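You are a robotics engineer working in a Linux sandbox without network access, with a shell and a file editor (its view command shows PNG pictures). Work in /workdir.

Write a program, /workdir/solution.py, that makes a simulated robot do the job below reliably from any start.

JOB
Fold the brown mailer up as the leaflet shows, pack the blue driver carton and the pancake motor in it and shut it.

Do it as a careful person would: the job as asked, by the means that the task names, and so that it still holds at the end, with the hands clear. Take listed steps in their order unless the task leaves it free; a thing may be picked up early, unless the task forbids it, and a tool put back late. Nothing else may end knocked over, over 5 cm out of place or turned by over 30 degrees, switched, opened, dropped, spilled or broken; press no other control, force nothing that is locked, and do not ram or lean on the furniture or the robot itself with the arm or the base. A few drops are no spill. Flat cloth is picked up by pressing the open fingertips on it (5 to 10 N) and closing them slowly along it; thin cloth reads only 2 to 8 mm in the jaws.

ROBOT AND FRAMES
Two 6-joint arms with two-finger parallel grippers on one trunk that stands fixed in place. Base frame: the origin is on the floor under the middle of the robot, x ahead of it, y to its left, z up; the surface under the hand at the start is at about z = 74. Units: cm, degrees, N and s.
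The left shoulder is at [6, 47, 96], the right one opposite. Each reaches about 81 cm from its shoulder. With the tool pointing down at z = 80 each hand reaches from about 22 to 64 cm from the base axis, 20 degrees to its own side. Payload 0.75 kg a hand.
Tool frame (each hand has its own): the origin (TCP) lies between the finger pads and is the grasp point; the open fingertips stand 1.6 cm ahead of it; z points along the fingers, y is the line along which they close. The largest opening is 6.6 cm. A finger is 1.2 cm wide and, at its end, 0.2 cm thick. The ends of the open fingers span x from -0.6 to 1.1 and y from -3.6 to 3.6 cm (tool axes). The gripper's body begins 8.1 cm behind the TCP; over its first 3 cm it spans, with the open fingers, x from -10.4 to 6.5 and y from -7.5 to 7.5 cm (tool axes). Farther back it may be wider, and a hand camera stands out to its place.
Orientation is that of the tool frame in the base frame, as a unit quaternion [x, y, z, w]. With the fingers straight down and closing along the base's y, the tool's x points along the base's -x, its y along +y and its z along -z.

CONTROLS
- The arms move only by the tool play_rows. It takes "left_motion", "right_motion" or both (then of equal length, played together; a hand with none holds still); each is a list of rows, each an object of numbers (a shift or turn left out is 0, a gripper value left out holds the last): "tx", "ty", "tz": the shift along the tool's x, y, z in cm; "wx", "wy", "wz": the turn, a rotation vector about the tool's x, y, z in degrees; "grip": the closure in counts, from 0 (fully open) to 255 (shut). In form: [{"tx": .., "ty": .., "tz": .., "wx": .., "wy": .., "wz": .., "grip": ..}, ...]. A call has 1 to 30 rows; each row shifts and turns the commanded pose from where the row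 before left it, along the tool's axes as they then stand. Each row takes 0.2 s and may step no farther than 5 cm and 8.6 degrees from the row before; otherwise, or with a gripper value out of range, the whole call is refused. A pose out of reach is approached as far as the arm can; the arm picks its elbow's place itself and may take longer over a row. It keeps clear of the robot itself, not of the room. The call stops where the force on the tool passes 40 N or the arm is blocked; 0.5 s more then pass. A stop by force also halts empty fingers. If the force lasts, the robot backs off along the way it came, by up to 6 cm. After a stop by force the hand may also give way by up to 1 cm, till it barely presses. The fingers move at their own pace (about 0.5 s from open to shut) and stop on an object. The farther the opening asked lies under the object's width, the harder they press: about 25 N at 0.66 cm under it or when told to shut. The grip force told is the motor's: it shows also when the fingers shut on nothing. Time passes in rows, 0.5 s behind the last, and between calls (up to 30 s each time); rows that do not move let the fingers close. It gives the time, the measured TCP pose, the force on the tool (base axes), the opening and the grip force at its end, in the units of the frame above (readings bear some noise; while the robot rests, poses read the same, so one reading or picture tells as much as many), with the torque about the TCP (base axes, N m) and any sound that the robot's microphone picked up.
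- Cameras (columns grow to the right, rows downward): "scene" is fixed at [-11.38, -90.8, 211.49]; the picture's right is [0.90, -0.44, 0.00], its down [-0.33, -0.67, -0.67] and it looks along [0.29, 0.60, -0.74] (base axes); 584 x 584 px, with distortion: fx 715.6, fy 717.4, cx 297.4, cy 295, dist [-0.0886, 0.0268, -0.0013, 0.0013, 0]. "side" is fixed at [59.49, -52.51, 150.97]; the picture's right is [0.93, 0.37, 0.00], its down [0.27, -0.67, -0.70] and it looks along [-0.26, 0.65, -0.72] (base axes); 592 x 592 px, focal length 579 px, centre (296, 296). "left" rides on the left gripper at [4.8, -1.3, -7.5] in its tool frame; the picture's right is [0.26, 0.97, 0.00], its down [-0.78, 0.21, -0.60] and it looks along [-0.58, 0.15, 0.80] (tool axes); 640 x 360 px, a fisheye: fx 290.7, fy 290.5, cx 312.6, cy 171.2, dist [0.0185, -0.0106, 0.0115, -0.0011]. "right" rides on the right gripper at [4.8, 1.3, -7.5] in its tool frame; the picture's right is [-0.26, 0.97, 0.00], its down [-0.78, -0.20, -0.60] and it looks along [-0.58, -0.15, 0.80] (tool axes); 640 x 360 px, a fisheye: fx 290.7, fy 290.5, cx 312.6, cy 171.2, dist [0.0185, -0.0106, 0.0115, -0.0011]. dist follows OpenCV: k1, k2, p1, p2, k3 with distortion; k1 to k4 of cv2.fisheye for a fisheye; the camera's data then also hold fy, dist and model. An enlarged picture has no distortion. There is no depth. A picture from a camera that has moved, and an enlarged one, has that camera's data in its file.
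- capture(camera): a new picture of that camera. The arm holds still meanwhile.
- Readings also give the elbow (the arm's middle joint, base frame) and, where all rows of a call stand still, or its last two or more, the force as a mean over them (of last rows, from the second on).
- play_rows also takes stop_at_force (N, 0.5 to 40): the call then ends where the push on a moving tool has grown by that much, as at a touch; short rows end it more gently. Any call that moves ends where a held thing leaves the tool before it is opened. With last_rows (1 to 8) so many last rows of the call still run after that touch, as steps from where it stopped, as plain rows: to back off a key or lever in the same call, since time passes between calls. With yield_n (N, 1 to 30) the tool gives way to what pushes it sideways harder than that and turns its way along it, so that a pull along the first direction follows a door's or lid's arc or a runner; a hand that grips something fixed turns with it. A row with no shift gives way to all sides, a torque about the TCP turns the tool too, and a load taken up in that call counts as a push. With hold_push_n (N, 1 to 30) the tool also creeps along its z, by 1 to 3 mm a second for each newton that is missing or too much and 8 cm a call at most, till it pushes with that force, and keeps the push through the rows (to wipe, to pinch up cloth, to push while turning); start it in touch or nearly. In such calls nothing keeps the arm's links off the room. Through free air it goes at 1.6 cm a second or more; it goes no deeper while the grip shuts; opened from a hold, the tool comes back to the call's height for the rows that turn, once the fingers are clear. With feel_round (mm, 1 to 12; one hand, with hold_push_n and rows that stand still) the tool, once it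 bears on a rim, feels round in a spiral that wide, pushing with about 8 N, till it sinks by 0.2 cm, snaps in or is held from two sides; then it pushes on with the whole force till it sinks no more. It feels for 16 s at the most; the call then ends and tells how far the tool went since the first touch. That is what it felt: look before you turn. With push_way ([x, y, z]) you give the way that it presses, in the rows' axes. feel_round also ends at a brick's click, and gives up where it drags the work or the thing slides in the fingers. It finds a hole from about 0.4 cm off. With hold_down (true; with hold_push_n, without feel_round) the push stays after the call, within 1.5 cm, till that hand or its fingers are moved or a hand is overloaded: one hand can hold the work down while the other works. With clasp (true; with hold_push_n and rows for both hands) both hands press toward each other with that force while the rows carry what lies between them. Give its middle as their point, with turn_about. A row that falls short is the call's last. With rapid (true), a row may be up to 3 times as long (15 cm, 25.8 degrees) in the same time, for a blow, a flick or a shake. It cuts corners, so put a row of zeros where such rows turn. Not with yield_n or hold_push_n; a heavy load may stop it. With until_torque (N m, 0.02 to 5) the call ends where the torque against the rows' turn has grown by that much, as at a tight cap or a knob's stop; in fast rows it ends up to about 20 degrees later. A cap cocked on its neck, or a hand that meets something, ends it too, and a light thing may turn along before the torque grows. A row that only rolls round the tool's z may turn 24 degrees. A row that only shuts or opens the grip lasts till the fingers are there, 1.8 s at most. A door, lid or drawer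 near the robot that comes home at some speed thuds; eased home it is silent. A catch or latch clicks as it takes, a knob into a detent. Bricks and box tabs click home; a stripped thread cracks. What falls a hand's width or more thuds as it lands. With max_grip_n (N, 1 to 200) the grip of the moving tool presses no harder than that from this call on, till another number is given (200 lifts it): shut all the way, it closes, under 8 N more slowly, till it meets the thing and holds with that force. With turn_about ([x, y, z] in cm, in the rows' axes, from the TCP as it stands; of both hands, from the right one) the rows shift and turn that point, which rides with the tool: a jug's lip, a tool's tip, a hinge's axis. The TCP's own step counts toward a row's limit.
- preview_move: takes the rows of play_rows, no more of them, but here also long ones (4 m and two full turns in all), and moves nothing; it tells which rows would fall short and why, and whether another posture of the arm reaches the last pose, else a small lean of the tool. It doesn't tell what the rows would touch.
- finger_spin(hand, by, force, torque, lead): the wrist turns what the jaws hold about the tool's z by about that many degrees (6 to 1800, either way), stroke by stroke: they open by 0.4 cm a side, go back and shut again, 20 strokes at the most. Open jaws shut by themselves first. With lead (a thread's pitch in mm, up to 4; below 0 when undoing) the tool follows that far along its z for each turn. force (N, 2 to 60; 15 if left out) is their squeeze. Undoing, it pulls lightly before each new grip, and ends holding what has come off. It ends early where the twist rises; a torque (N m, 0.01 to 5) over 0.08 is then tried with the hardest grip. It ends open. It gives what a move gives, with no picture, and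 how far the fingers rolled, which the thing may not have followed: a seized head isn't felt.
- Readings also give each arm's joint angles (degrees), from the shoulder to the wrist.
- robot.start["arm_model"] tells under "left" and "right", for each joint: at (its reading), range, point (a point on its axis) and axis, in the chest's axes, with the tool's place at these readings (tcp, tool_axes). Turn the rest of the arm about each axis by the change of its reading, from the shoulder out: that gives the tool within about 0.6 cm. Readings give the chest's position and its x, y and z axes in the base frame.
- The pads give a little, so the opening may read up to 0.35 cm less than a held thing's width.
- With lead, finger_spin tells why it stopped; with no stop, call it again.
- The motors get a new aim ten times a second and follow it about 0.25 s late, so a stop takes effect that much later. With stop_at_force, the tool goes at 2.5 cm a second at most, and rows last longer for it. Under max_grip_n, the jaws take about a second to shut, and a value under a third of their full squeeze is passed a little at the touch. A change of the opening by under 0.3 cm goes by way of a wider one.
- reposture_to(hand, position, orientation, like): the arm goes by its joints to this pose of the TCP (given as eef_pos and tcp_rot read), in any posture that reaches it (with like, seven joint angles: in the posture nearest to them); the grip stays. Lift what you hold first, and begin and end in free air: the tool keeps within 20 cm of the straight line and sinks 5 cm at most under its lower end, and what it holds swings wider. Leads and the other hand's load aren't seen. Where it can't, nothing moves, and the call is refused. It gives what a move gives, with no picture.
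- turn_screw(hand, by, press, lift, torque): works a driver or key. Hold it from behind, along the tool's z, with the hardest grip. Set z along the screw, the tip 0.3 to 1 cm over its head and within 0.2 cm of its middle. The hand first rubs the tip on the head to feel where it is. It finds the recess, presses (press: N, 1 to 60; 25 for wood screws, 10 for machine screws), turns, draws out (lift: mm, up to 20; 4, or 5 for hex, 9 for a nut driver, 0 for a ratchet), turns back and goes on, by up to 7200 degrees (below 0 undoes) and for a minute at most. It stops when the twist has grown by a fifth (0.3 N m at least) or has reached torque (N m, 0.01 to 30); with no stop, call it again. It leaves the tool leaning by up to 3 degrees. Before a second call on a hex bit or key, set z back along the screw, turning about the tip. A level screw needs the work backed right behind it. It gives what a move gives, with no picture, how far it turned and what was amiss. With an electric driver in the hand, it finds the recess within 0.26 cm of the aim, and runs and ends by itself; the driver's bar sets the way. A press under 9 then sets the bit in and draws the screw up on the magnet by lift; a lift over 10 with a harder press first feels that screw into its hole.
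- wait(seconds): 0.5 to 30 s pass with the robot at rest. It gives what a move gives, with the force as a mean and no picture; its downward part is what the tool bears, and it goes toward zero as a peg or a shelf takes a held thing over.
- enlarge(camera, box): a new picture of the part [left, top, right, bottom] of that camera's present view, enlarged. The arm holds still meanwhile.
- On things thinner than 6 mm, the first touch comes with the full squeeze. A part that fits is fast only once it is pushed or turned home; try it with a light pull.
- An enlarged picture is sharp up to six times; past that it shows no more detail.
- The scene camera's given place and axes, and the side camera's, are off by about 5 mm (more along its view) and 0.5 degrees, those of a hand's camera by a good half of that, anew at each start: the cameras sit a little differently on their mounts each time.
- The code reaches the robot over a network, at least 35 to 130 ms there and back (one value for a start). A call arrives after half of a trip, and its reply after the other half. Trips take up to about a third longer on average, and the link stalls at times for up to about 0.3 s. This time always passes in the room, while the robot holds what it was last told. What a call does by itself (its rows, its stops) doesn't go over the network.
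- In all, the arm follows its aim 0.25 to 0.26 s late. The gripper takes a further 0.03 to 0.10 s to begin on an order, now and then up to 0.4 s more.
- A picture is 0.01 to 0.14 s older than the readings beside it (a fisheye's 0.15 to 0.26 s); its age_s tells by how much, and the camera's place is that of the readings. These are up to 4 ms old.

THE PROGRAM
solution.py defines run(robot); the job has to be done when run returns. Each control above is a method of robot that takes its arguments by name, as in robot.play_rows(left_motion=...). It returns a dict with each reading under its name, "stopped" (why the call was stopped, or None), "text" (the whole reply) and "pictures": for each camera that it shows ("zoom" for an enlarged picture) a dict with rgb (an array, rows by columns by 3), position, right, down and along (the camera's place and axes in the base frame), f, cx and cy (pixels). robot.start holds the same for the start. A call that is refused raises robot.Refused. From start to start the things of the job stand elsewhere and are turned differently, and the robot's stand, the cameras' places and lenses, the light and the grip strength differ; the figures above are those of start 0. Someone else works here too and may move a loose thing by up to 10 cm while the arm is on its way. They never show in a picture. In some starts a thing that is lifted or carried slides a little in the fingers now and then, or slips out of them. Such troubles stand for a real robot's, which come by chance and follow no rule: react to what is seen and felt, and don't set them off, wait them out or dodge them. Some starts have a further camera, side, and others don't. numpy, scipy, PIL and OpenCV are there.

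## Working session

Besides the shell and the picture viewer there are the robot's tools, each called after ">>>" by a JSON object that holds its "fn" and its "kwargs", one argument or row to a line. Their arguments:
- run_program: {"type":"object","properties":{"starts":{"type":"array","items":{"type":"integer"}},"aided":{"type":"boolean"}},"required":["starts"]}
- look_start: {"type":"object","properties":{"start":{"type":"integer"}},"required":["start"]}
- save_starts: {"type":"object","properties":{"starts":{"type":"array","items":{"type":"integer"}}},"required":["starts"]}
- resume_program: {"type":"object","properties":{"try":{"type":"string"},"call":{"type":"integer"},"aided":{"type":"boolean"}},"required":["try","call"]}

Start 0 reads:
time_s: 0.0
left_eef_pos: [44.91, 35.81, 105.16]
left_tcp_rot: [0.001, 1.0, 0.002, -0.007]
left_wrist_force: [0.1, -0.2, -0.1]
left_torque: [0.01, -0.01, 0.01]
left_finger_gap: 6.6
left_finger_force: 0.0
left_joint angles: [16.0, 9.4, 0.0, 79.6, 0.1, 91.9, 15.9]
left_elbow: [16.7, 43.9, 124.45]
right_eef_pos: [28.79, 0.59, 99.21]
right_tcp_rot: [-0.003, 1.0, -0.007, -0.004]
right_wrist_force: [0.1, 1.4, -0.1]
right_torque: [0.0, 0.01, -0.01]
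right_finger_gap: 6.58
right_finger_force: 0.1
right_joint angles: [64.4, 38.4, 0.0, 45.2, 0.1, 97.4, 64.0]
right_elbow: [15.9, -25.88, 115.81]
chest position: [0.01, -0.0, 95.99]
chest axes: [[1.0, 0.0, 0.0], [0.0, 1.0, 0.0], [0.0, 0.0, 1.0]]
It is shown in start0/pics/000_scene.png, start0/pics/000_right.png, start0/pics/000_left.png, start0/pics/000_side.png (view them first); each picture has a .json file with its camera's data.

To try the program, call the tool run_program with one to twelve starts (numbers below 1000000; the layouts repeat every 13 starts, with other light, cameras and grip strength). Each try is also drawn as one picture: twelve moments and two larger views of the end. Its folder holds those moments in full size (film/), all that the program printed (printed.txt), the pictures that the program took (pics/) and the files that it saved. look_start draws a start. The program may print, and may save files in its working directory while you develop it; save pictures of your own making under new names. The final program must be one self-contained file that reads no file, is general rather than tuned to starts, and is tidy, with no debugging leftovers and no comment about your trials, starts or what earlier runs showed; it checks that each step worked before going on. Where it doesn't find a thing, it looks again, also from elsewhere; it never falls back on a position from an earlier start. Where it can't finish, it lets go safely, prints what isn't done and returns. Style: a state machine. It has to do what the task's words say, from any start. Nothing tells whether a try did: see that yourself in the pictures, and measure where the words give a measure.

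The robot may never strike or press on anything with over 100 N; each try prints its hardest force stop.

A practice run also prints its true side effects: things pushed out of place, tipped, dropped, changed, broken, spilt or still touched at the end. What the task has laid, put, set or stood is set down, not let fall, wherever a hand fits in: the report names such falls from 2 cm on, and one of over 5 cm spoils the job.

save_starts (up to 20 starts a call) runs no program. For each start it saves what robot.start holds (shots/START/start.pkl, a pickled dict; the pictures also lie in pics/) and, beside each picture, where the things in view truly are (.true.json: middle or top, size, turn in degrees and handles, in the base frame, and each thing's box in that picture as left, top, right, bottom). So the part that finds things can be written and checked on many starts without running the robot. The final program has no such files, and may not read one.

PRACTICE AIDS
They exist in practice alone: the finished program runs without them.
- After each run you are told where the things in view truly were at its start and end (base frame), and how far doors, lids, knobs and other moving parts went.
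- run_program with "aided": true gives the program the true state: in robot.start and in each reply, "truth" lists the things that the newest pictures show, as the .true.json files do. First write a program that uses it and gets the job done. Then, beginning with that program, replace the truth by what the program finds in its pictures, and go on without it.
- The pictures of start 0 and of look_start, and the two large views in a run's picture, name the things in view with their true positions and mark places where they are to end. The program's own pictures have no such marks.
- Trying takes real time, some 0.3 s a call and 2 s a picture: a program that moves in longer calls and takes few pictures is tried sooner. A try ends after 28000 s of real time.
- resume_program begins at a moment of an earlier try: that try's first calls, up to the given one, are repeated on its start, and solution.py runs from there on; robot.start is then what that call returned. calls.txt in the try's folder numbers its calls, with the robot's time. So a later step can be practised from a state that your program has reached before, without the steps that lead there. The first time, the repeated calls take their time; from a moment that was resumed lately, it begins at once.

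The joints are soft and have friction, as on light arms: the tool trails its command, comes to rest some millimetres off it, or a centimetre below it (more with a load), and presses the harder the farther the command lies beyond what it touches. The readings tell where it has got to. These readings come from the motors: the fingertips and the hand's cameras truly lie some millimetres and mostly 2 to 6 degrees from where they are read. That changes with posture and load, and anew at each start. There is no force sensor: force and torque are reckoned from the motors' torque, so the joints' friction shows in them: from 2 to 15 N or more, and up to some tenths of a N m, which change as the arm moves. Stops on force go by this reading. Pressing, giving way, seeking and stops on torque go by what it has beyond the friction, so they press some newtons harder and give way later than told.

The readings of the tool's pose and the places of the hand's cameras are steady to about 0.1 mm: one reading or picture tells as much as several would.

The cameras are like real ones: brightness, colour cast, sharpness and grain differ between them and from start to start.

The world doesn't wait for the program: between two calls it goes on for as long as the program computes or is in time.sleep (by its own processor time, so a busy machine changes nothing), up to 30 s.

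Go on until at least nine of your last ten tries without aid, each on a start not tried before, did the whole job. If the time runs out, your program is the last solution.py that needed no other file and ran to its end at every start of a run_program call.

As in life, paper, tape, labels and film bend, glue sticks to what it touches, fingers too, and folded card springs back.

```bash
cd /workdir; ls -laR . | head -60; cat start0/pics/*.json; nproc; free -g; python3 -V
```

```text
.:
total 16
drwxr-xr-x  4 agent agent 4096 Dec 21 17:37 .
drwxr-xr-x 22 root  root  4096 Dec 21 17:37 ..
drwxr-xr-x  2 agent agent 4096 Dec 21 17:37 pics
drwxr-xr-x  3 agent agent 4096 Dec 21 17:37 start0

./pics:
total 8
drwxr-xr-x 2 agent agent 4096 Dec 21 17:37 .
drwxr-xr-x 4 agent agent 4096 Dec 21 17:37 ..

./start0:
total 12
drwxr-xr-x 3 agent agent 4096 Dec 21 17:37 .
drwxr-xr-x 4 agent agent 4096 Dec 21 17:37 ..
drwxr-xr-x 2 agent agent 4096 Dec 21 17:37 pics

./start0/pics:
total 1460
drwxr-xr-x 2 agent agent   4096 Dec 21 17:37 .
drwxr-xr-x 3 agent agent   4096 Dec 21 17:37 ..
-rw-r--r-- 1 agent agent    272 Jan  1  1970 000_left.json
-rw-r--r-- 1 agent agent 279773 Jan  1  1970 000_left.png
-rw-r--r-- 1 agent agent    272 Jan  1  1970 000_right.json
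-rw-r--r-- 1 agent agent 306561 Jan  1  1970 000_right.png
-rw-r--r-- 1 agent agent    276 Jan  1  1970 000_scene.json
-rw-r--r-- 1 agent agent 410792 Jan  1  1970 000_scene.png
-rw-r--r-- 1 agent agent    195 Jan  1  1970 000_side.json
-rw-r--r-- 1 agent agent 463115 Jan  1  1970 000_side.png
{"position": [40.23, 34.53, 112.67], "right": [-0.2545, 0.967, 0.0061], "down": [0.7847, 0.2027, 0.5859], "along": [0.5654, 0.1539, -0.8104], "f": 290.7, "cx": 312.6, "cy": 171.2, "fy": 290.5, "dist": [0.0185, -0.0106, 0.0115, -0.0011], "model": "fisheye", "age_s": 0.229}{"position": [24.0, 1.97, 106.69], "right": [0.2502, 0.968, -0.0166], "down": [0.7814, -0.1918, 0.5938], "along": [0.5716, -0.1615, -0.8045], "f": 290.7, "cx": 312.6, "cy": 171.2, "fy": 290.5, "dist": [0.0185, -0.0106, 0.0115, -0.0011], "model": "fisheye", "age_s": 0.213}{"position": [-11.38, -90.8, 211.49], "right": [0.8994, -0.4371, 0.0], "down": [-0.3255, -0.6698, -0.6674], "along": [0.2917, 0.6002, -0.7447], "f": 715.6, "cx": 297.4, "cy": 295.0, "fy": 717.4, "dist": [-0.0886, 0.0268, -0.0013, 0.0013, 0], "model": "radial", "age_s": 0.074}{"position": [59.49, -52.51, 150.97], "right": [0.9281, 0.3723, 0.0], "down": [0.2667, -0.665, -0.6976], "along": [-0.2597, 0.6475, -0.7165], "f": 578.7, "cx": 296.0, "cy": 296.0, "age_s": 0.082}2
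               total        used        free      shared  buff/cache   available
Mem:               3           0           3           0           0           3
Swap:              0           0           0
Python 3.13.15
```

View /workdir/start0/pics/000_scene.png

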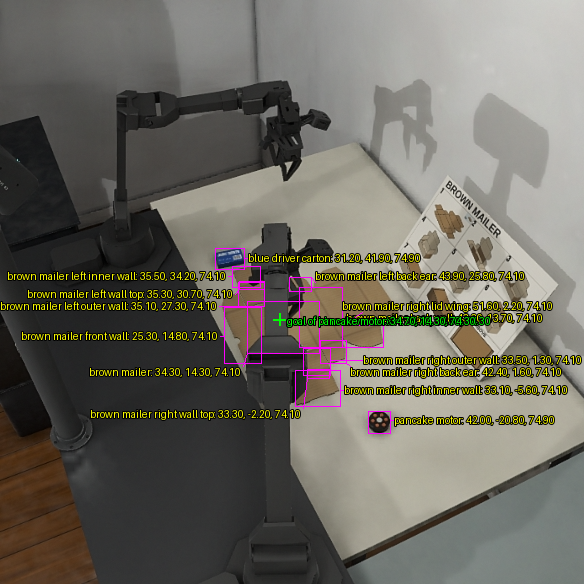

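View /workdir/start0/pics/000_side.png

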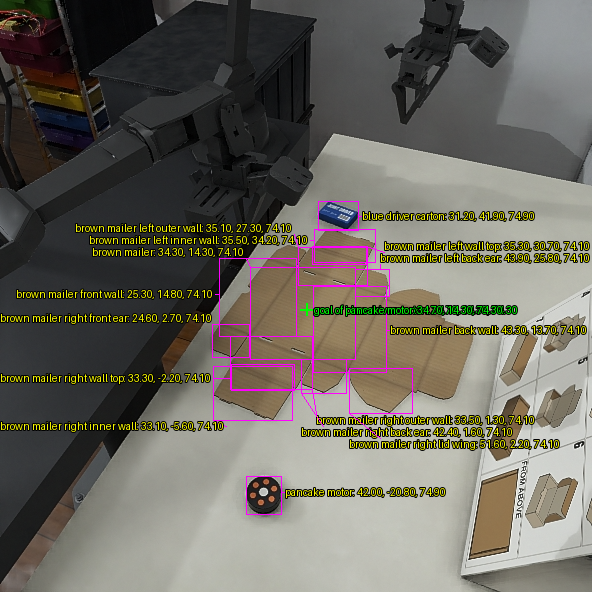

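View /workdir/start0/pics/000_right.png

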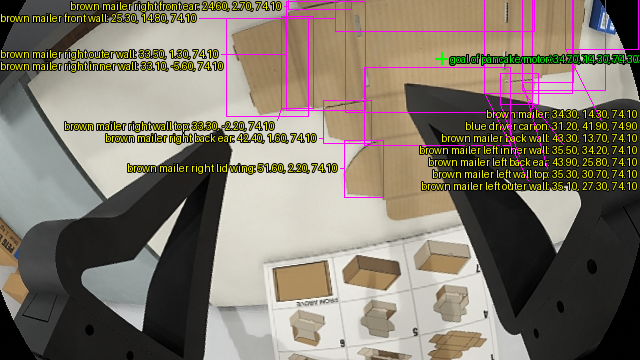

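View /workdir/start0/pics/000_left.png

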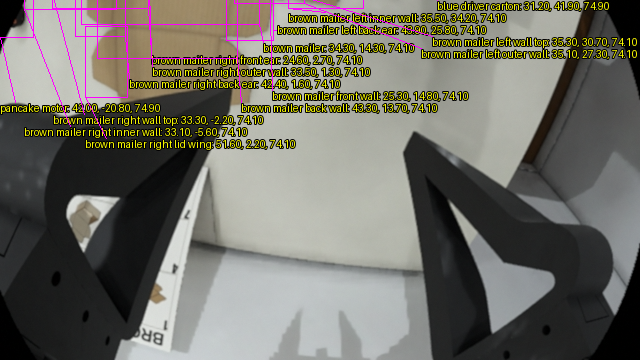

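>>> {"fn": "save_starts", "kwargs": {
  "starts": [0,1,2,3,4,5,6,7,8,9,10,11,12]
}}

```text
shots/0: start.pkl, pics/000_scene.true.json, pics/000_right.true.json, pics/000_left.true.json, pics/000_side.true.json
shots/1: start.pkl, pics/000_scene.true.json, pics/000_right.true.json, pics/000_left.true.json, pics/000_side.true.json
shots/2: start.pkl, pics/000_scene.true.json, pics/000_right.true.json, pics/000_left.true.json, pics/000_side.true.json
shots/3: start.pkl, pics/000_scene.true.json, pics/000_right.true.json, pics/000_left.true.json, pics/000_side.true.json
shots/4: start.pkl, pics/000_scene.true.json, pics/000_right.true.json, pics/000_left.true.json, pics/000_side.true.json
shots/5: start.pkl, pics/000_scene.true.json, pics/000_right.true.json, pics/000_left.true.json, pics/000_side.true.json
shots/6: start.pkl, pics/000_scene.true.json, pics/000_right.true.json, pics/000_left.true.json, pics/000_side.true.json
shots/7: start.pkl, pics/000_scene.true.json, pics/000_right.true.json, pics/000_left.true.json, pics/000_side.true.json
shots/8: start.pkl, pics/000_scene.true.json, pics/000_right.true.json, pics/000_left.true.json, pics/000_side.true.json
shots/9: start.pkl, pics/000_scene.true.json, pics/000_right.true.json, pics/000_left.true.json, pics/000_side.true.json
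shots/10: start.pkl, pics/000_scene.true.json, pics/000_right.true.json, pics/000_left.true.json, pics/000_side.true.json
shots/11: start.pkl, pics/000_scene.true.json, pics/000_right.true.json, pics/000_left.true.json, pics/000_side.true.json
shots/12: start.pkl, pics/000_scene.true.json, pics/000_right.true.json, pics/000_left.true.json, pics/000_side.true.json
```

```bash
cd /workdir; find . -type f | head -100; pip list 2>/dev/null
```

```text
./shots/3/start.pkl
./shots/3/pics/000_scene.png
./shots/3/pics/000_left.json
./shots/3/pics/000_left.png
./shots/3/pics/000_side.true.json
./shots/3/pics/000_scene.json
./shots/3/pics/000_scene.true.json
./shots/3/pics/000_right.true.json
./shots/3/pics/000_right.png
./shots/3/pics/000_left.true.json
./shots/3/pics/000_side.json
./shots/3/pics/000_right.json
./shots/3/pics/000_side.png
./shots/8/start.pkl
./shots/8/pics/000_scene.png
./shots/8/pics/000_left.json
./shots/8/pics/000_left.png
./shots/8/pics/000_side.true.json
./shots/8/pics/000_scene.json
./shots/8/pics/000_scene.true.json
./shots/8/pics/000_right.true.json
./shots/8/pics/000_right.png
./shots/8/pics/000_left.true.json
./shots/8/pics/000_side.json
./shots/8/pics/000_right.json
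./shots/8/pics/000_side.png
./shots/5/start.pkl
./shots/5/pics/000_scene.png
./shots/5/pics/000_left.json
./shots/5/pics/000_left.png
./shots/5/pics/000_side.true.json
./shots/5/pics/000_scene.json
./shots/5/pics/000_scene.true.json
./shots/5/pics/000_right.true.json
./shots/5/pics/000_right.png
./shots/5/pics/000_left.true.json
./shots/5/pics/000_side.json
./shots/5/pics/000_right.json
./shots/5/pics/000_side.png
./shots/9/start.pkl
./shots/9/pics/000_scene.png
./shots/9/pics/000_left.json
./shots/9/pics/000_left.png
./shots/9/pics/000_side.true.json
./shots/9/pics/000_scene.json
./shots/9/pics/000_scene.true.json
./shots/9/pics/000_right.true.json
./shots/9/pics/000_right.png
./shots/9/pics/000_left.true.json
./shots/9/pics/000_side.json
./shots/9/pics/000_right.json
./shots/9/pics/000_side.png
./shots/2/start.pkl
./shots/2/pics/000_scene.png
./shots/2/pics/000_left.json
./shots/2/pics/000_left.png
./shots/2/pics/000_side.true.json
./shots/2/pics/000_scene.json
./shots/2/pics/000_scene.true.json
./shots/2/pics/000_right.true.json
./shots/2/pics/000_right.png
./shots/2/pics/000_left.true.json
./shots/2/pics/000_side.json
./shots/2/pics/000_right.json
./shots/2/pics/000_side.png
./shots/11/start.pkl
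./shots/11/pics/000_scene.png
./shots/11/pics/000_left.json
./shots/11/pics/000_left.png
./shots/11/pics/000_side.true.json
./shots/11/pics/000_scene.json
./shots/11/pics/000_scene.true.json
./shots/11/pics/000_right.true.json
./shots/11/pics/000_right.png
./shots/11/pics/000_left.true.json
./shots/11/pics/000_side.json
./shots/11/pics/000_right.json
./shots/11/pics/000_side.png
./shots/6/start.pkl
./shots/6/pics/000_scene.png
./shots/6/pics/000_left.json
./shots/6/pics/000_left.png
./shots/6/pics/000_side.true.json
./shots/6/pics/000_scene.json
./shots/6/pics/000_scene.true.json
./shots/6/pics/000_right.true.json
./shots/6/pics/000_right.png
./shots/6/pics/000_left.true.json
./shots/6/pics/000_side.json
./shots/6/pics/000_right.json
./shots/6/pics/000_side.png
./shots/7/start.pkl
./shots/7/pics/000_scene.png
./shots/7/pics/000_left.json
./shots/7/pics/000_left.png
./shots/7/pics/000_side.true.json
./shots/7/pics/000_scene.json
./shots/7/pics/000_scene.true.json
./shots/7/pics/000_right.true.json
./shots/7/pics/000_right.png
```

```bash
cd /workdir; cat shots/0/pics/000_side.true.json; echo; python3 -c "
import pickle,pprint
d=pickle.load(open('shots/0/start.pkl','rb'))
for k,v in d.items():
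    if k=='pictures':
        for c,p in v.items(): print(c,{a:(b if a!='rgb' else b.shape) for a,b in p.items()})
    else: print(k,':',v)
"; python3 -c "import numpy,scipy,cv2,PIL;print(numpy.__version__,scipy.__version__,cv2.__version__,PIL.__version__)"; python3 -c "import matplotlib"; which gcc g++
```

```text
{"time_s": 0.0, "things": [{"name": "brown mailer", "centre": [34.3, 14.3, 74.1], "size": [19.6, 11.8, 0.3], "yaw": -93.0, "tilt": 0, "foot_top_z": [74.0, 74.3], "box": [250, 267, 355, 359]}, {"name": "blue driver carton", "centre": [31.2, 41.9, 74.9], "size": [7.2, 4.6, 1.8], "yaw": -10.0, "tilt": 0, "foot_top_z": [74.0, 75.8], "box": [318, 201, 358, 230]}, {"name": "brown mailer inside", "top": [34.7, 14.3, 74.3], "size": [15.2, 9.1], "yaw": -93.0}, {"name": "pancake motor", "centre": [42.0, -20.8, 74.9], "size": [4.8, 4.8, 1.8], "yaw": -80.0, "tilt": 0, "foot_top_z": [74.0, 75.8], "box": [246, 476, 281, 514]}, {"name": "brown mailer right front ear", "centre": [24.6, 2.7, 74.1], "handles": [[24.9, 0.6, 74.1]], "moves": "turns", "axis": [-1.0, 0.06, 0.0], "pivot": [24.6, 5.4, 74.1], "now": -0.0, "shut_open": [90.0, 0.0], "box": [212, 324, 249, 357]}, {"name": "brown mailer right outer wall", "centre": [33.5, 1.3, 74.1], "moves": "turns", "axis": [-1.0, 0.06, 0.0], "pivot": [33.7, 4.5, 74.1], "now": -0.0, "shut_open": [90.0, 0.0], "box": [230, 336, 312, 389]}, {"name": "brown mailer right wall top", "centre": [33.3, -2.2, 74.1], "moves": "turns", "axis": [-1.0, 0.06, 0.0], "pivot": [33.3, -1.8, 74.1], "now": 0.0, "shut_open": [90.0, 0.0], "box": [231, 364, 294, 390]}, {"name": "brown mailer right inner wall", "centre": [33.1, -5.6, 74.1], "handles": [[32.9, -7.9, 74.1]], "moves": "turns", "axis": [-1.0, 0.06, 0.0], "pivot": [33.3, -2.5, 74.1], "now": 0.0, "shut_open":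 [90.0, 0.0], "box": [213, 366, 292, 420]}, {"name": "brown mailer right back ear", "centre": [42.4, 1.6, 74.1], "handles": [[41.9, -0.4, 74.1]], "moves": "turns", "axis": [-1.0, 0.06, 0.0], "pivot": [42.8, 4.3, 74.1], "now": 0.0, "shut_open": [90.0, 0.0], "box": [301, 359, 346, 393]}, {"name": "brown mailer front wall", "centre": [25.3, 14.8, 74.1], "moves": "turns", "axis": [0.06, 1.0, 0.0], "pivot": [28.4, 14.6, 74.1], "now": 0.0, "shut_open": [90.0, 0.0], "box": [219, 258, 296, 336]}, {"name": "brown mailer back wall", "centre": [43.3, 13.7, 74.1], "moves": "turns", "axis": [-0.06, -1.0, 0.0], "pivot": [40.2, 13.9, 74.1], "now": -0.0, "shut_open": [90.0, 0.0], "box": [313, 286, 386, 372]}, {"name": "brown mailer left inner wall", "centre": [35.5, 34.2, 74.1], "handles": [[35.6, 36.5, 74.1]], "moves": "turns", "axis": [1.0, -0.06, 0.0], "pivot": [35.3, 31.1, 74.1], "now": 0.0, "shut_open": [90.0, 0.0], "box": [314, 229, 375, 262]}, {"name": "brown mailer left back ear", "centre": [43.9, 25.8, 74.1], "handles": [[43.6, 27.9, 74.1]], "moves": "turns", "axis": [1.0, -0.06, 0.0], "pivot": [44.0, 23.2, 74.1], "now": 0.0, "shut_open": [90.0, 0.0], "box": [355, 269, 389, 296]}, {"name": "brown mailer left wall top", "centre": [35.3, 30.7, 74.1], "moves": "turns", "axis": [1.0, -0.06, 0.0], "pivot": [35.3, 30.4, 74.1], "now": 0.0, "shut_open": [90.0, 0.0], "box": [312, 246, 366, 264]}, {"name": "brown mailer left outer wall", "centre": [35.1, 27.3, 74.1], "moves": "turns", "axis": [1.0, -0.06, 0.0], "pivot": [34.9, 24.1, 74.1], "now": -0.0, "shut_open": [90.0, 0.0], "box": [298, 247, 367, 285]}, {"name": "brown mailer right lid wing", "centre": [51.6, 2.2, 74.1], "handles": [[52.7, -0.2, 74.1]], "moves": "turns", "axis": [-1.0, 0.06, 0.0], "pivot": [51.5, 4.5, 74.1], "now": 0.0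, "shut_open": [90.0, 0.0], "box": [349, 368, 412, 413]}]}
stopped : None
text : time_s: 0.0
left_eef_pos: [44.91, 35.81, 105.16]
left_tcp_rot: [0.001, 1.0, 0.002, -0.007]
left_wrist_force: [0.1, -0.2, -0.1]
left_torque: [0.01, -0.01, 0.01]
left_finger_gap: 6.6
left_finger_force: 0.0
left_joint angles: [16.0, 9.4, 0.0, 79.6, 0.1, 91.9, 15.9]
left_elbow: [16.7, 43.9, 124.45]
right_eef_pos: [28.79, 0.59, 99.21]
right_tcp_rot: [-0.003, 1.0, -0.007, -0.004]
right_wrist_force: [0.1, 1.4, -0.1]
right_torque: [0.0, 0.01, -0.01]
right_finger_gap: 6.58
right_finger_force: 0.1
right_joint angles: [64.4, 38.4, 0.0, 45.2, 0.1, 97.4, 64.0]
right_elbow: [15.9, -25.88, 115.81]
chest position: [0.01, -0.0, 95.99]
chest axes: [[1.0, 0.0, 0.0], [0.0, 1.0, 0.0], [0.0, 0.0, 1.0]]
time_s : 0.0
left_eef_pos : [44.91, 35.81, 105.16]
left_tcp_rot : [0.001, 1.0, 0.002, -0.007]
left_wrist_force : [0.1, -0.2, -0.1]
left_torque : [0.01, -0.01, 0.01]
left_finger_gap : 6.6
left_finger_force : 0.0
left_joint angles : [16.0, 9.4, 0.0, 79.6, 0.1, 91.9, 15.9]
left_elbow : [16.7, 43.9, 124.45]
right_eef_pos : [28.79, 0.59, 99.21]
right_tcp_rot : [-0.003, 1.0, -0.007, -0.004]
right_wrist_force : [0.1, 1.4, -0.1]
right_torque : [0.0, 0.01, -0.01]
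right_finger_gap : 6.58
right_finger_force : 0.1
right_joint angles : [64.4, 38.4, 0.0, 45.2, 0.1, 97.4, 64.0]
right_elbow : [15.9, -25.88, 115.81]
chest position : [0.01, -0.0, 95.99]
chest axes : [[1.0, 0.0, 0.0], [0.0, 1.0, 0.0], [0.0, 0.0, 1.0]]
scene {'position': array([-11.38, -90.8 , 211.49]), 'right': array([ 0.8994, -0.4371,  0.    ]), 'down': array([-0.3255, -0.6698, -0.6674]), 'along': array([ 0.2917,  0.6002, -0.7447]), 'f': 715.6, 'cx': 297.4, 'cy': 295.0, 'fy': 717.4, 'dist': array([-0.0886,  0.0268, -0.0013,  0.0013,  0.    ]), 'model': 'radial', 'age_s': 0.074, 'rgb': (584, 584, 3)}
right {'position': array([ 24.  ,   1.97, 106.69]), 'right': array([ 0.2502,  0.968 , -0.0166]), 'down': array([ 0.7814, -0.1918,  0.5938]), 'along': array([ 0.5716, -0.1615, -0.8045]), 'f': 290.7, 'cx': 312.6, 'cy': 171.2, 'fy': 290.5, 'dist': array([ 0.0185, -0.0106,  0.0115, -0.0011]), 'model': 'fisheye', 'age_s': 0.213, 'rgb': (360, 640, 3)}
left {'position': array([ 40.23,  34.53, 112.67]), 'right': array([-0.2545,  0.967 ,  0.0061]), 'down': array([0.7847, 0.2027, 0.5859]), 'along': array([ 0.5654,  0.1539, -0.8104]), 'f': 290.7, 'cx': 312.6, 'cy': 171.2, 'fy': 290.5, 'dist': array([ 0.0185, -0.0106,  0.0115, -0.0011]), 'model': 'fisheye', 'age_s': 0.229, 'rgb': (360, 640, 3)}
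side {'position': array([ 59.49, -52.51, 150.97]), 'right': array([0.9281, 0.3723, 0.    ]), 'down': array([ 0.2667, -0.665 , -0.6976]), 'along': array([-0.2597,  0.6475, -0.7165]), 'f': 578.7, 'cx': 296.0, 'cy': 296.0, 'age_s': 0.082, 'rgb': (592, 592, 3)}
arm_model : {'left': {'at': [16.03, 9.44, 0.0, 79.57, 0.08, 91.89, 15.88], 'range': [[-175.0, 175.0], [-104.0, 70.0], [0.0, 0.0], [2.0, 178.0], [-175.0, 175.0], [-105.0, 126.0], [-175.0, 175.0]], 'point': [[6.0, 47.0, -4.8], [6.0, 47.0, 0.0], [6.0, 47.0, 0.0], [16.38, 44.02, 28.62], [35.6, 38.5, 28.96], [45.21, 35.74, 29.14], [45.04, 35.77, 18.66]], 'axis': [[0.0, 0.0, -1.0], [0.2761, 0.9611, 0.0], [0.0, 0.0, 0.0], [0.2761, 0.9611, 0.0], [-0.961, 0.276, -0.0173], [0.2761, 0.9611, -0.0014], [0.0154, -0.003, 0.9999]], 'slides': [False, False, False, False, False, False, False], 'tcp': [44.91, 35.8, 9.16], 'tool_axes': [[-0.9999, 0.0018, 0.0147], [0.0019, 1.0, 0.003], [-0.0146, 0.003, -0.9999]]}, 'right': {'at': [64.39, 38.38, 0.0, 45.18, 0.09, 97.41, 64.03], 'range': [[-175.0, 175.0], [-104.0, 70.0], [0.0, 0.0], [2.0, 178.0], [-175.0, 175.0], [-105.0, 126.0], [-175.0, 175.0]], 'point': [[6.0, -47.0, -4.8], [6.0, -47.0, 0.0], [6.0, -47.0, 0.0], [16.07, -25.99, 19.82], [24.66, -8.07, 22.06], [28.95, 0.89, 23.19], [28.86, 0.74, 12.71]], 'axis': [[0.0, 0.0, 1.0], [-0.9018, 0.4322, 0.0], [0.0, 0.0, 0.0], [-0.9018, 0.4322, 0.0], [0.4295, 0.8961, 0.1122], [-0.9018, 0.4321, 0.0016], [-0.0087, -0.0145, -0.9999]], 'slides': [False, False, False, False, False, False, False], 'tcp': [28.79, 0.6, 3.22], 'tool_axes': [[-1.0, -0.0057, 0.008], [-0.0058, 0.9999, -0.0145], [-0.0079, -0.0145, -0.9999]]}}
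2.3.5 1.16.1 4.12.0 12.3.0Traceback (most recent call last):
  File "<string>", line 1, in <module>
    import matplotlib
ModuleNotFoundError: No module named 'matplotlib'
which: no gcc in (/usr/local/sbin:/usr/local/bin:/usr/sbin:/usr/bin:/sbin:/bin)
which: no g++ in (/usr/local/sbin:/usr/local/bin:/usr/sbin:/usr/bin:/sbin:/bin)
```

```bash
cd /workdir; python3 -c "
import json,glob,pickle
from PIL import Image
ims=[]
for s in range(13):
    d=pickle.load(open(f'shots/{s}/start.pkl','rb'))
    print(s,list(d['pictures']),d['left_eef_pos'],d['right_eef_pos'],d.get('chest position'),d['pictures']['scene']['position'],d['pictures']['scene']['f'],d['pictures']['scene']['rgb'].shape, d['pictures']['side']['position'] if 'side' in d['pictures'] else None)
    ims.append(Image.fromarray(d['pictures']['scene']['rgb']).resize((480,480)))
W=Image.new('RGB',(480*4,480*4))
for i,im in enumerate(ims): W.paste(im,((i%4)*480,(i//4)*480))
W.save('pics/all_scene.png')
"
```

```text
0 ['scene', 'right', 'left', 'side'] [44.91, 35.81, 105.16] [28.79, 0.59, 99.21] [0.01, -0.0, 95.99] [-11.38 -90.8  211.49] 715.6 (584, 584, 3) [ 59.49 -52.51 150.97]
1 ['scene', 'right', 'left', 'side'] [40.2, 35.42, 102.99] [34.96, -4.72, 97.89] [-0.02, -0.01, 96.0] [ 69.32 -41.35 160.62] 531.2 (584, 584, 3) [-10.89 -61.96 186.51]
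2 ['scene', 'right', 'left', 'side'] [33.29, 35.43, 107.32] [28.85, 0.17, 99.23] [0.0, -0.02, 96.01] [-13.79 100.02 224.01] 715.6 (584, 584, 3) [ 68.42 -43.   159.61]
3 ['scene', 'right', 'left', 'side'] [42.73, 37.91, 106.53] [28.85, -1.09, 100.86] [0.01, -0.0, 96.0] [  6.84  78.77 143.89] 684.1 (584, 584, 3) [ 61.   -38.12 159.43]
4 ['scene', 'right', 'left', 'side'] [33.13, 34.9, 99.57] [35.21, -1.15, 101.6] [-0.01, -0.0, 95.99] [ -6.75  94.62 177.85] 715.6 (584, 584, 3) [-25.41 -57.61 177.86]
5 ['scene', 'right', 'left', 'side'] [35.17, 22.54, 104.91] [34.49, -7.28, 101.29] [-0.01, -0.0, 95.99] [ 29.2  -66.86 132.54] 683.5 (584, 584, 3) [ 20.24  75.41 132.53]
6 ['scene', 'right', 'left', 'side'] [36.99, 26.15, 97.81] [35.12, -3.03, 100.32] [0.01, -0.02, 95.99] [ 18.78  84.73 139.77] 533.9 (584, 584, 3) [ 52.91 -64.44 139.77]
7 ['scene', 'right', 'left', 'side'] [44.6, 39.27, 101.99] [28.79, -1.88, 106.99] [-0.01, 0.02, 96.0] [ 71.07 -32.42 163.54] 444.0 (584, 584, 3) [ -8.74 -76.99 225.26]
8 ['scene', 'right', 'left', 'side'] [46.09, 38.53, 98.22] [35.06, -2.64, 97.04] [0.01, -0.01, 96.0] [ 14.89 -95.23 152.5 ] 715.6 (584, 584, 3) [-22.4  -75.33 219.58]
9 ['scene', 'right', 'left', 'side'] [37.1, 27.64, 101.53] [34.56, -6.81, 101.62] [-0.0, 0.0, 96.0] [ 24.1  -63.04 134.91] 588.8 (584, 584, 3) [ 22.42  86.79 134.91]
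10 ['scene', 'right', 'left', 'side'] [48.07, 34.0, 99.21] [28.7, -3.02, 106.31] [0.0, -0.02, 95.99] [ 60.3  -54.41 154.28] 458.8 (584, 584, 3) [-53.11  95.2  208.  ]
11 ['scene', 'right', 'left', 'side'] [46.96, 35.1, 97.59] [34.81, -4.93, 99.78] [0.01, -0.0, 96.01] [ 14.75 116.32 154.67] 643.1 (584, 584, 3) [ 17.05 -67.52 137.11]
12 ['scene', 'right', 'left', 'side'] [41.63, 31.87, 103.85] [34.46, -7.12, 100.23] [0.0, -0.01, 95.99] [-19.5  -36.26 138.88] 488.9 (584, 584, 3) [ 15.23  83.79 138.87]
```

View /workdir/pics/all_scene.png

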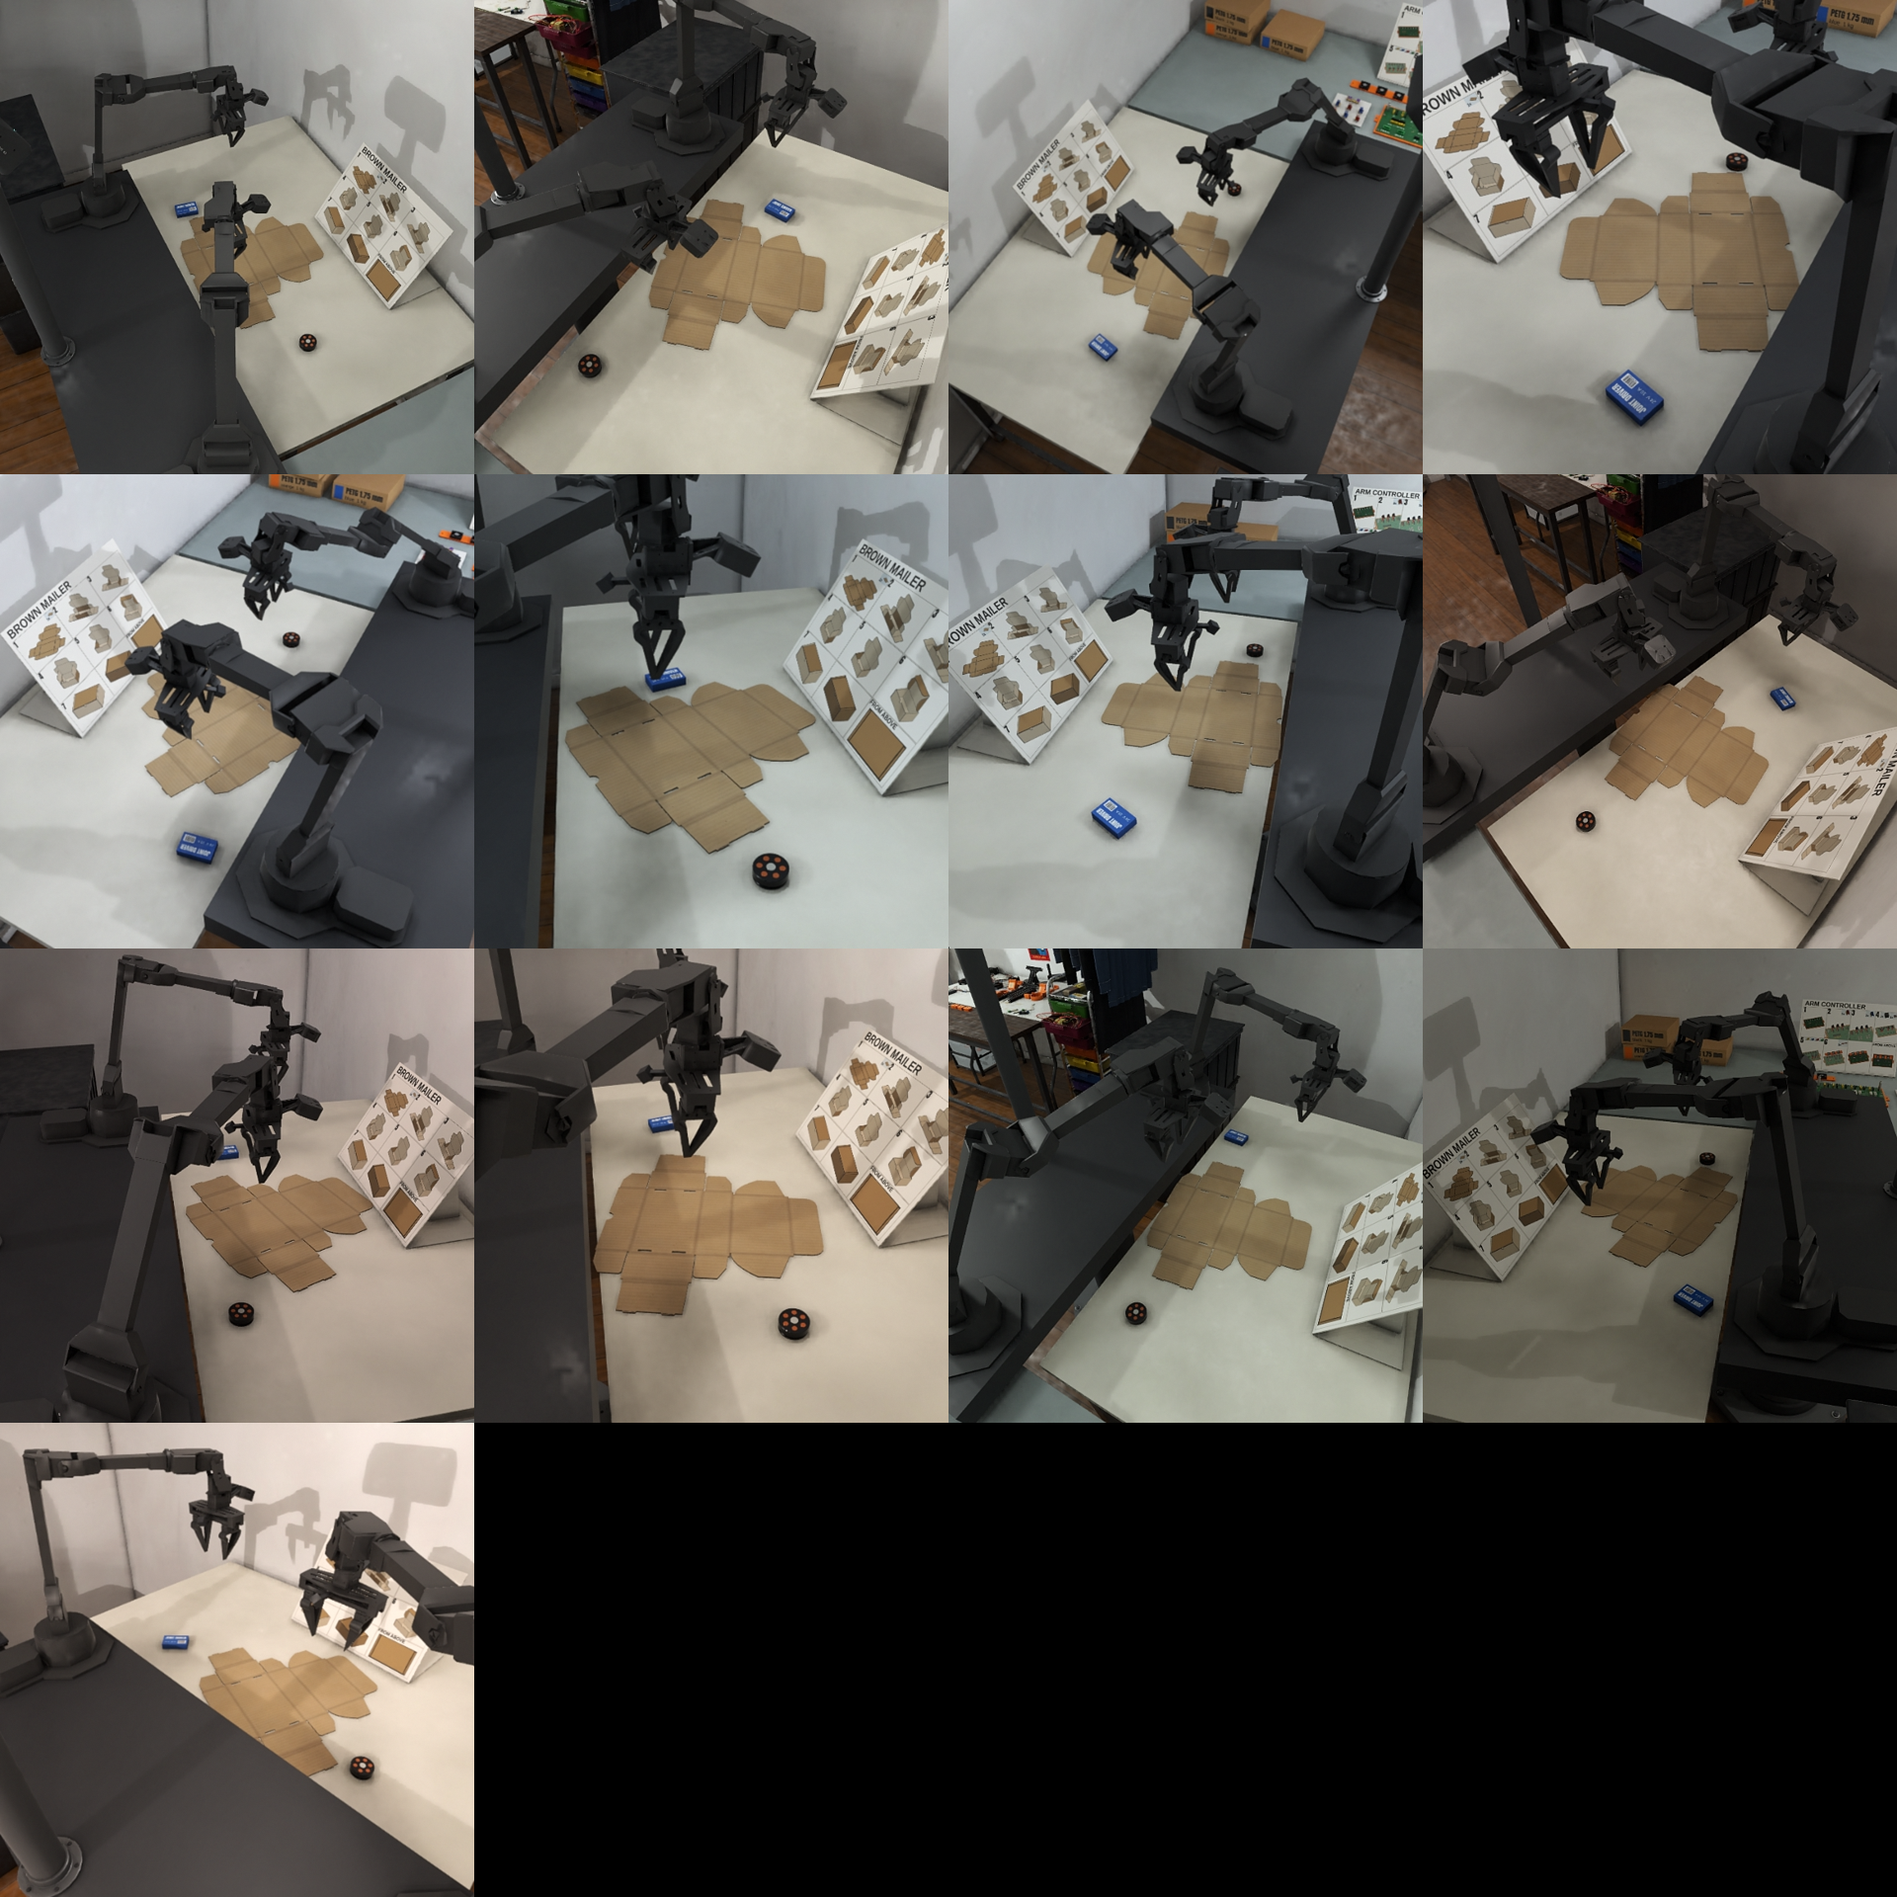

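```bash
cd /workdir; python3 -c "
import json,glob
for s in range(13):
    T={}
    for f in glob.glob(f'shots/{s}/pics/*.true.json'):
        for t in json.load(open(f))['things']: T[t['name']]=t
    print(s,[ (n,T[n].get('centre'),T[n].get('size'),T[n].get('yaw')) for n in T if 'moves' not in T[n] and 'inside' not in n])
    if s in (1,2,3):
        for n in sorted(T):
            if 'moves' in T[n]: print('    ',n,{k:v for k,v in T[n].items() if k not in('name','box','moves')})
"
```

```text
0 [('brown mailer', [34.3, 14.3, 74.1], [19.6, 11.8, 0.3], -93.0), ('blue driver carton', [31.2, 41.9, 74.9], [7.2, 4.6, 1.8], -10.0), ('pancake motor', [42.0, -20.8, 74.9], [4.8, 4.8, 1.8], -80.0)]
1 [('brown mailer', [33.3, 13.9, 74.1], [19.6, 11.8, 0.3], -71.0), ('blue driver carton', [40.8, 40.0, 74.9], [7.2, 4.6, 1.8], -6.0), ('pancake motor', [26.4, -22.8, 74.9], [4.8, 4.8, 1.8], -96.0)]
     brown mailer back wall {'centre': [41.9, 16.9, 74.1], 'axis': [0.33, -0.95, 0.0], 'pivot': [38.9, 15.8, 74.1], 'now': -0.0, 'shut_open': [90.0, 0.0]}
     brown mailer front wall {'centre': [24.7, 11.0, 74.1], 'axis': [-0.33, 0.95, 0.0], 'pivot': [27.7, 12.0, 74.1], 'now': 0.0, 'shut_open': [90.0, 0.0]}
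     brown mailer left back ear {'centre': [37.8, 28.3, 74.1], 'handles': [[36.7, 30.1, 74.1]], 'axis': [0.95, 0.33, 0.0], 'pivot': [38.8, 25.9, 74.1], 'now': 0.0, 'shut_open': [90.0, 0.0]}
     brown mailer left inner wall {'centre': [26.8, 32.8, 74.1], 'handles': [[26.0, 35.0, 74.1]], 'axis': [0.95, 0.33, 0.0], 'pivot': [27.8, 29.8, 74.1], 'now': 0.0, 'shut_open': [90.0, 0.0]}
     brown mailer left lid wing {'centre': [46.7, 30.2, 74.1], 'handles': [[47.1, 32.8, 74.1]], 'axis': [0.95, 0.33, 0.0], 'pivot': [47.3, 27.9, 74.1], 'now': 0.0, 'shut_open': [90.0, 0.0]}
     brown mailer left outer wall {'centre': [29.0, 26.2, 74.1], 'axis': [0.95, 0.33, 0.0], 'pivot': [30.1, 23.2, 74.1], 'now': -0.0, 'shut_open': [90.0, 0.0]}
     brown mailer left wall top {'centre': [27.9, 29.5, 74.1], 'axis': [0.95, 0.33, 0.0], 'pivot': [28.0, 29.2, 74.1], 'now': 0.0, 'shut_open': [90.0, 0.0]}
     brown mailer right back ear {'centre': [45.7, 5.4, 74.1], 'handles': [[46.0, 3.3, 74.1]], 'axis': [-0.95, -0.33, 0.0], 'pivot': [45.0, 7.9, 74.1], 'now': 0.0, 'shut_open': [90.0, 0.0]}
     brown mailer right front ear {'centre': [28.8, -0.4, 74.1], 'handles': [[29.8, -2.3, 74.1]], 'axis': [-0.95, -0.33, 0.0], 'pivot': [27.7, 2.0, 74.1], 'now': -0.0, 'shut_open': [90.0, 0.0]}
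     brown mailer right inner wall {'centre': [39.8, -4.9, 74.1], 'handles': [[40.5, -7.1, 74.1]], 'axis': [-0.95, -0.33, 0.0], 'pivot': [38.7, -2.0, 74.1], 'now': 0.0, 'shut_open': [90.0, 0.0]}
     brown mailer right outer wall {'centre': [37.5, 1.6, 74.1], 'axis': [-0.95, -0.33, 0.0], 'pivot': [36.5, 4.6, 74.1], 'now': -0.0, 'shut_open': [90.0, 0.0]}
     brown mailer right wall top {'centre': [38.6, -1.7, 74.1], 'axis': [-0.95, -0.33, 0.0], 'pivot': [38.5, -1.3, 74.1], 'now': 0.0, 'shut_open': [90.0, 0.0]}
2 [('brown mailer', [33.1, 12.7, 74.1], [19.6, 11.8, 0.3], -79.0), ('blue driver carton', [41.2, 46.3, 74.9], [7.2, 4.6, 1.8], -14.0), ('pancake motor', [32.3, -24.1, 74.9], [4.8, 4.8, 1.8], -79.0)]
     brown mailer back wall {'centre': [42.0, 14.4, 74.1], 'axis': [0.19, -0.98, 0.0], 'pivot': [38.9, 13.8, 74.1], 'now': -0.0, 'shut_open': [90.0, 0.0]}
     brown mailer front wall {'centre': [24.2, 11.0, 74.1], 'axis': [-0.19, 0.98, 0.0], 'pivot': [27.3, 11.6, 74.1], 'now': 0.0, 'shut_open': [90.0, 0.0]}
     brown mailer left back ear {'centre': [39.6, 26.3, 74.1], 'handles': [[38.8, 28.2, 74.1]], 'axis': [0.98, 0.19, 0.0], 'pivot': [40.3, 23.7, 74.1], 'now': 0.0, 'shut_open': [90.0, 0.0]}
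     brown mailer left front ear {'centre': [22.0, 22.9, 74.1], 'handles': [[22.0, 25.1, 74.1]], 'axis': [0.98, 0.19, 0.0], 'pivot': [22.3, 20.3, 74.1], 'now': -0.0, 'shut_open': [90.0, 0.0]}
     brown mailer left inner wall {'centre': [29.3, 32.3, 74.1], 'handles': [[28.9, 34.6, 74.1]], 'axis': [0.98, 0.19, 0.0], 'pivot': [29.9, 29.2, 74.1], 'now': 0.0, 'shut_open': [90.0, 0.0]}
     brown mailer left outer wall {'centre': [30.6, 25.5, 74.1], 'axis': [0.98, 0.19, 0.0], 'pivot': [31.2, 22.4, 74.1], 'now': -0.0, 'shut_open': [90.0, 0.0]}
     brown mailer left wall top {'centre': [30.0, 28.9, 74.1], 'axis': [0.98, 0.19, 0.0], 'pivot': [30.1, 28.6, 74.1], 'now': 0.0, 'shut_open': [90.0, 0.0]}
     brown mailer right back ear {'centre': [44.1, 2.5, 74.1], 'handles': [[44.1, 0.3, 74.1]], 'axis': [-0.98, -0.19, 0.0], 'pivot': [43.8, 5.1, 74.1], 'now': 0.0, 'shut_open': [90.0, 0.0]}
     brown mailer right front ear {'centre': [26.6, -0.9, 74.1], 'handles': [[27.3, -2.8, 74.1]], 'axis': [-0.98, -0.19, 0.0], 'pivot': [25.9, 1.7, 74.1], 'now': -0.0, 'shut_open': [90.0, 0.0]}
     brown mailer right inner wall {'centre': [36.8, -6.9, 74.1], 'handles': [[37.2, -9.1, 74.1]], 'axis': [-0.98, -0.19, 0.0], 'pivot': [36.2, -3.8, 74.1], 'now': 0.0, 'shut_open': [90.0, 0.0]}
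     brown mailer right outer wall {'centre': [35.5, -0.1, 74.1], 'axis': [-0.98, -0.19, 0.0], 'pivot': [34.9, 3.0, 74.1], 'now': -0.0, 'shut_open': [90.0, 0.0]}
     brown mailer right wall top {'centre': [36.1, -3.5, 74.1], 'axis': [-0.98, -0.19, 0.0], 'pivot': [36.1, -3.1, 74.1], 'now': 0.0, 'shut_open': [90.0, 0.0]}
3 [('brown mailer', [34.7, 8.8, 74.1], [19.6, 11.8, 0.3], -60.0), ('blue driver carton', [31.9, 43.7, 74.9], [7.2, 4.6, 1.8], -14.0), ('pancake motor', [43.7, -16.2, 74.9], [4.8, 4.8, 1.8], -113.0)]
     brown mailer back wall {'centre': [42.6, 13.2, 74.1], 'axis': [0.49, -0.87, 0.0], 'pivot': [39.8, 11.7, 74.1], 'now': -0.0, 'shut_open': [90.0, 0.0]}
     brown mailer front wall {'centre': [26.8, 4.3, 74.1], 'axis': [-0.49, 0.87, 0.0], 'pivot': [29.5, 5.9, 74.1], 'now': 0.0, 'shut_open': [90.0, 0.0]}
     brown mailer left back ear {'centre': [36.4, 23.7, 74.1], 'handles': [[35.1, 25.3, 74.1]], 'axis': [0.87, 0.49, 0.0], 'pivot': [37.9, 21.5, 74.1], 'now': 0.0, 'shut_open': [90.0, 0.0]}
     brown mailer left front ear {'centre': [20.9, 14.9, 74.1], 'handles': [[20.2, 16.9, 74.1]], 'axis': [0.87, 0.49, 0.0], 'pivot': [22.0, 12.5, 74.1], 'now': -0.0, 'shut_open': [90.0, 0.0]}
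     brown mailer left lid wing {'centre': [44.9, 27.3, 74.1], 'handles': [[44.8, 29.8, 74.1]], 'axis': [0.87, 0.49, 0.0], 'pivot': [45.8, 25.1, 74.1], 'now': 0.0, 'shut_open': [90.0, 0.0]}
     brown mailer left outer wall {'centre': [28.2, 20.1, 74.1], 'axis': [0.87, 0.49, 0.0], 'pivot': [29.8, 17.3, 74.1], 'now': -0.0, 'shut_open': [90.0, 0.0]}
     brown mailer left wall top {'centre': [26.5, 23.1, 74.1], 'axis': [0.87, 0.49, 0.0], 'pivot': [26.7, 22.8, 74.1], 'now': 0.0, 'shut_open': [90.0, 0.0]}
     brown mailer right back ear {'centre': [48.4, 2.6, 74.1], 'handles': [[49.1, 0.6, 74.1]], 'axis': [-0.87, -0.49, 0.0], 'pivot': [47.3, 5.0, 74.1], 'now': 0.0, 'shut_open': [90.0, 0.0]}
     brown mailer right front ear {'centre': [32.9, -6.2, 74.1], 'handles': [[34.3, -7.8, 74.1]], 'axis': [-0.87, -0.49, 0.0], 'pivot': [31.4, -4.0, 74.1], 'now': -0.0, 'shut_open': [90.0, 0.0]}
     brown mailer right inner wall {'centre': [44.5, -8.5, 74.1], 'handles': [[45.7, -10.6, 74.1]], 'axis': [-0.87, -0.49, 0.0], 'pivot': [43.0, -5.8, 74.1], 'now': 0.0, 'shut_open': [90.0, 0.0]}
     brown mailer right outer wall {'centre': [41.1, -2.5, 74.1], 'axis': [-0.87, -0.49, 0.0], 'pivot': [39.5, 0.2, 74.1], 'now': -0.0, 'shut_open': [90.0, 0.0]}
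     brown mailer right wall top {'centre': [42.8, -5.6, 74.1], 'axis': [-0.87, -0.49, 0.0], 'pivot': [42.6, -5.3, 74.1], 'now': 0.0, 'shut_open': [90.0, 0.0]}
4 [('brown mailer', [34.3, 14.2, 74.1], [19.6, 11.8, 0.3], -115.0), ('blue driver carton', [27.7, 45.6, 74.9], [7.2, 4.6, 1.8], 10.0), ('pancake motor', [36.5, -21.3, 74.9], [4.8, 4.8, 1.8], -85.0)]
5 [('brown mailer', [35.7, 7.8, 74.1], [19.6, 11.8, 0.3], -67.0), ('blue driver carton', [40.0, 30.7, 74.9], [7.2, 4.6, 1.8], 13.0), ('pancake motor', [46.7, -20.7, 74.9], [4.8, 4.8, 1.8], -82.0)]
6 [('brown mailer', [31.0, 6.8, 74.1], [19.6, 11.8, 0.3], -86.0), ('blue driver carton', [45.3, 41.7, 74.9], [7.2, 4.6, 1.8], -26.0), ('pancake motor', [29.5, -22.6, 74.9], [4.8, 4.8, 1.8], -91.0)]
7 [('brown mailer', [30.1, 9.2, 74.1], [19.6, 11.8, 0.3], -80.0), ('blue driver carton', [46.9, 43.0, 74.9], [7.2, 4.6, 1.8], -20.0), ('pancake motor', [35.3, -25.2, 74.9], [4.8, 4.8, 1.8], -84.0)]
8 [('brown mailer', [36.7, 10.2, 74.1], [19.6, 11.8, 0.3], -70.0), ('blue driver carton', [34.6, 44.5, 74.9], [7.2, 4.6, 1.8], 2.0), ('pancake motor', [28.2, -18.1, 74.9], [4.8, 4.8, 1.8], -72.0)]
9 [('brown mailer', [32.9, 8.7, 74.1], [19.6, 11.8, 0.3], -107.0), ('blue driver carton', [37.6, 45.6, 74.9], [7.2, 4.6, 1.8], 7.0), ('pancake motor', [47.2, -21.2, 74.9], [4.8, 4.8, 1.8], -110.0)]
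10 [('brown mailer', [31.0, 8.4, 74.1], [19.6, 11.8, 0.3], -83.0), ('blue driver carton', [25.1, 45.2, 74.9], [7.2, 4.6, 1.8], -5.0), ('pancake motor', [30.9, -25.5, 74.9], [4.8, 4.8, 1.8], -61.0)]
11 [('brown mailer', [35.2, 6.6, 74.1], [19.6, 11.8, 0.3], -110.0), ('blue driver carton', [25.4, 38.6, 74.9], [7.2, 4.6, 1.8], -28.0), ('pancake motor', [31.1, -20.6, 74.9], [4.8, 4.8, 1.8], -127.0)]
12 [('brown mailer', [34.0, 8.1, 74.1], [19.6, 11.8, 0.3], -111.0), ('blue driver carton', [34.6, 42.7, 74.9], [7.2, 4.6, 1.8], -46.0), ('pancake motor', [32.8, -19.6, 74.9], [4.8, 4.8, 1.8], -107.0)]
```

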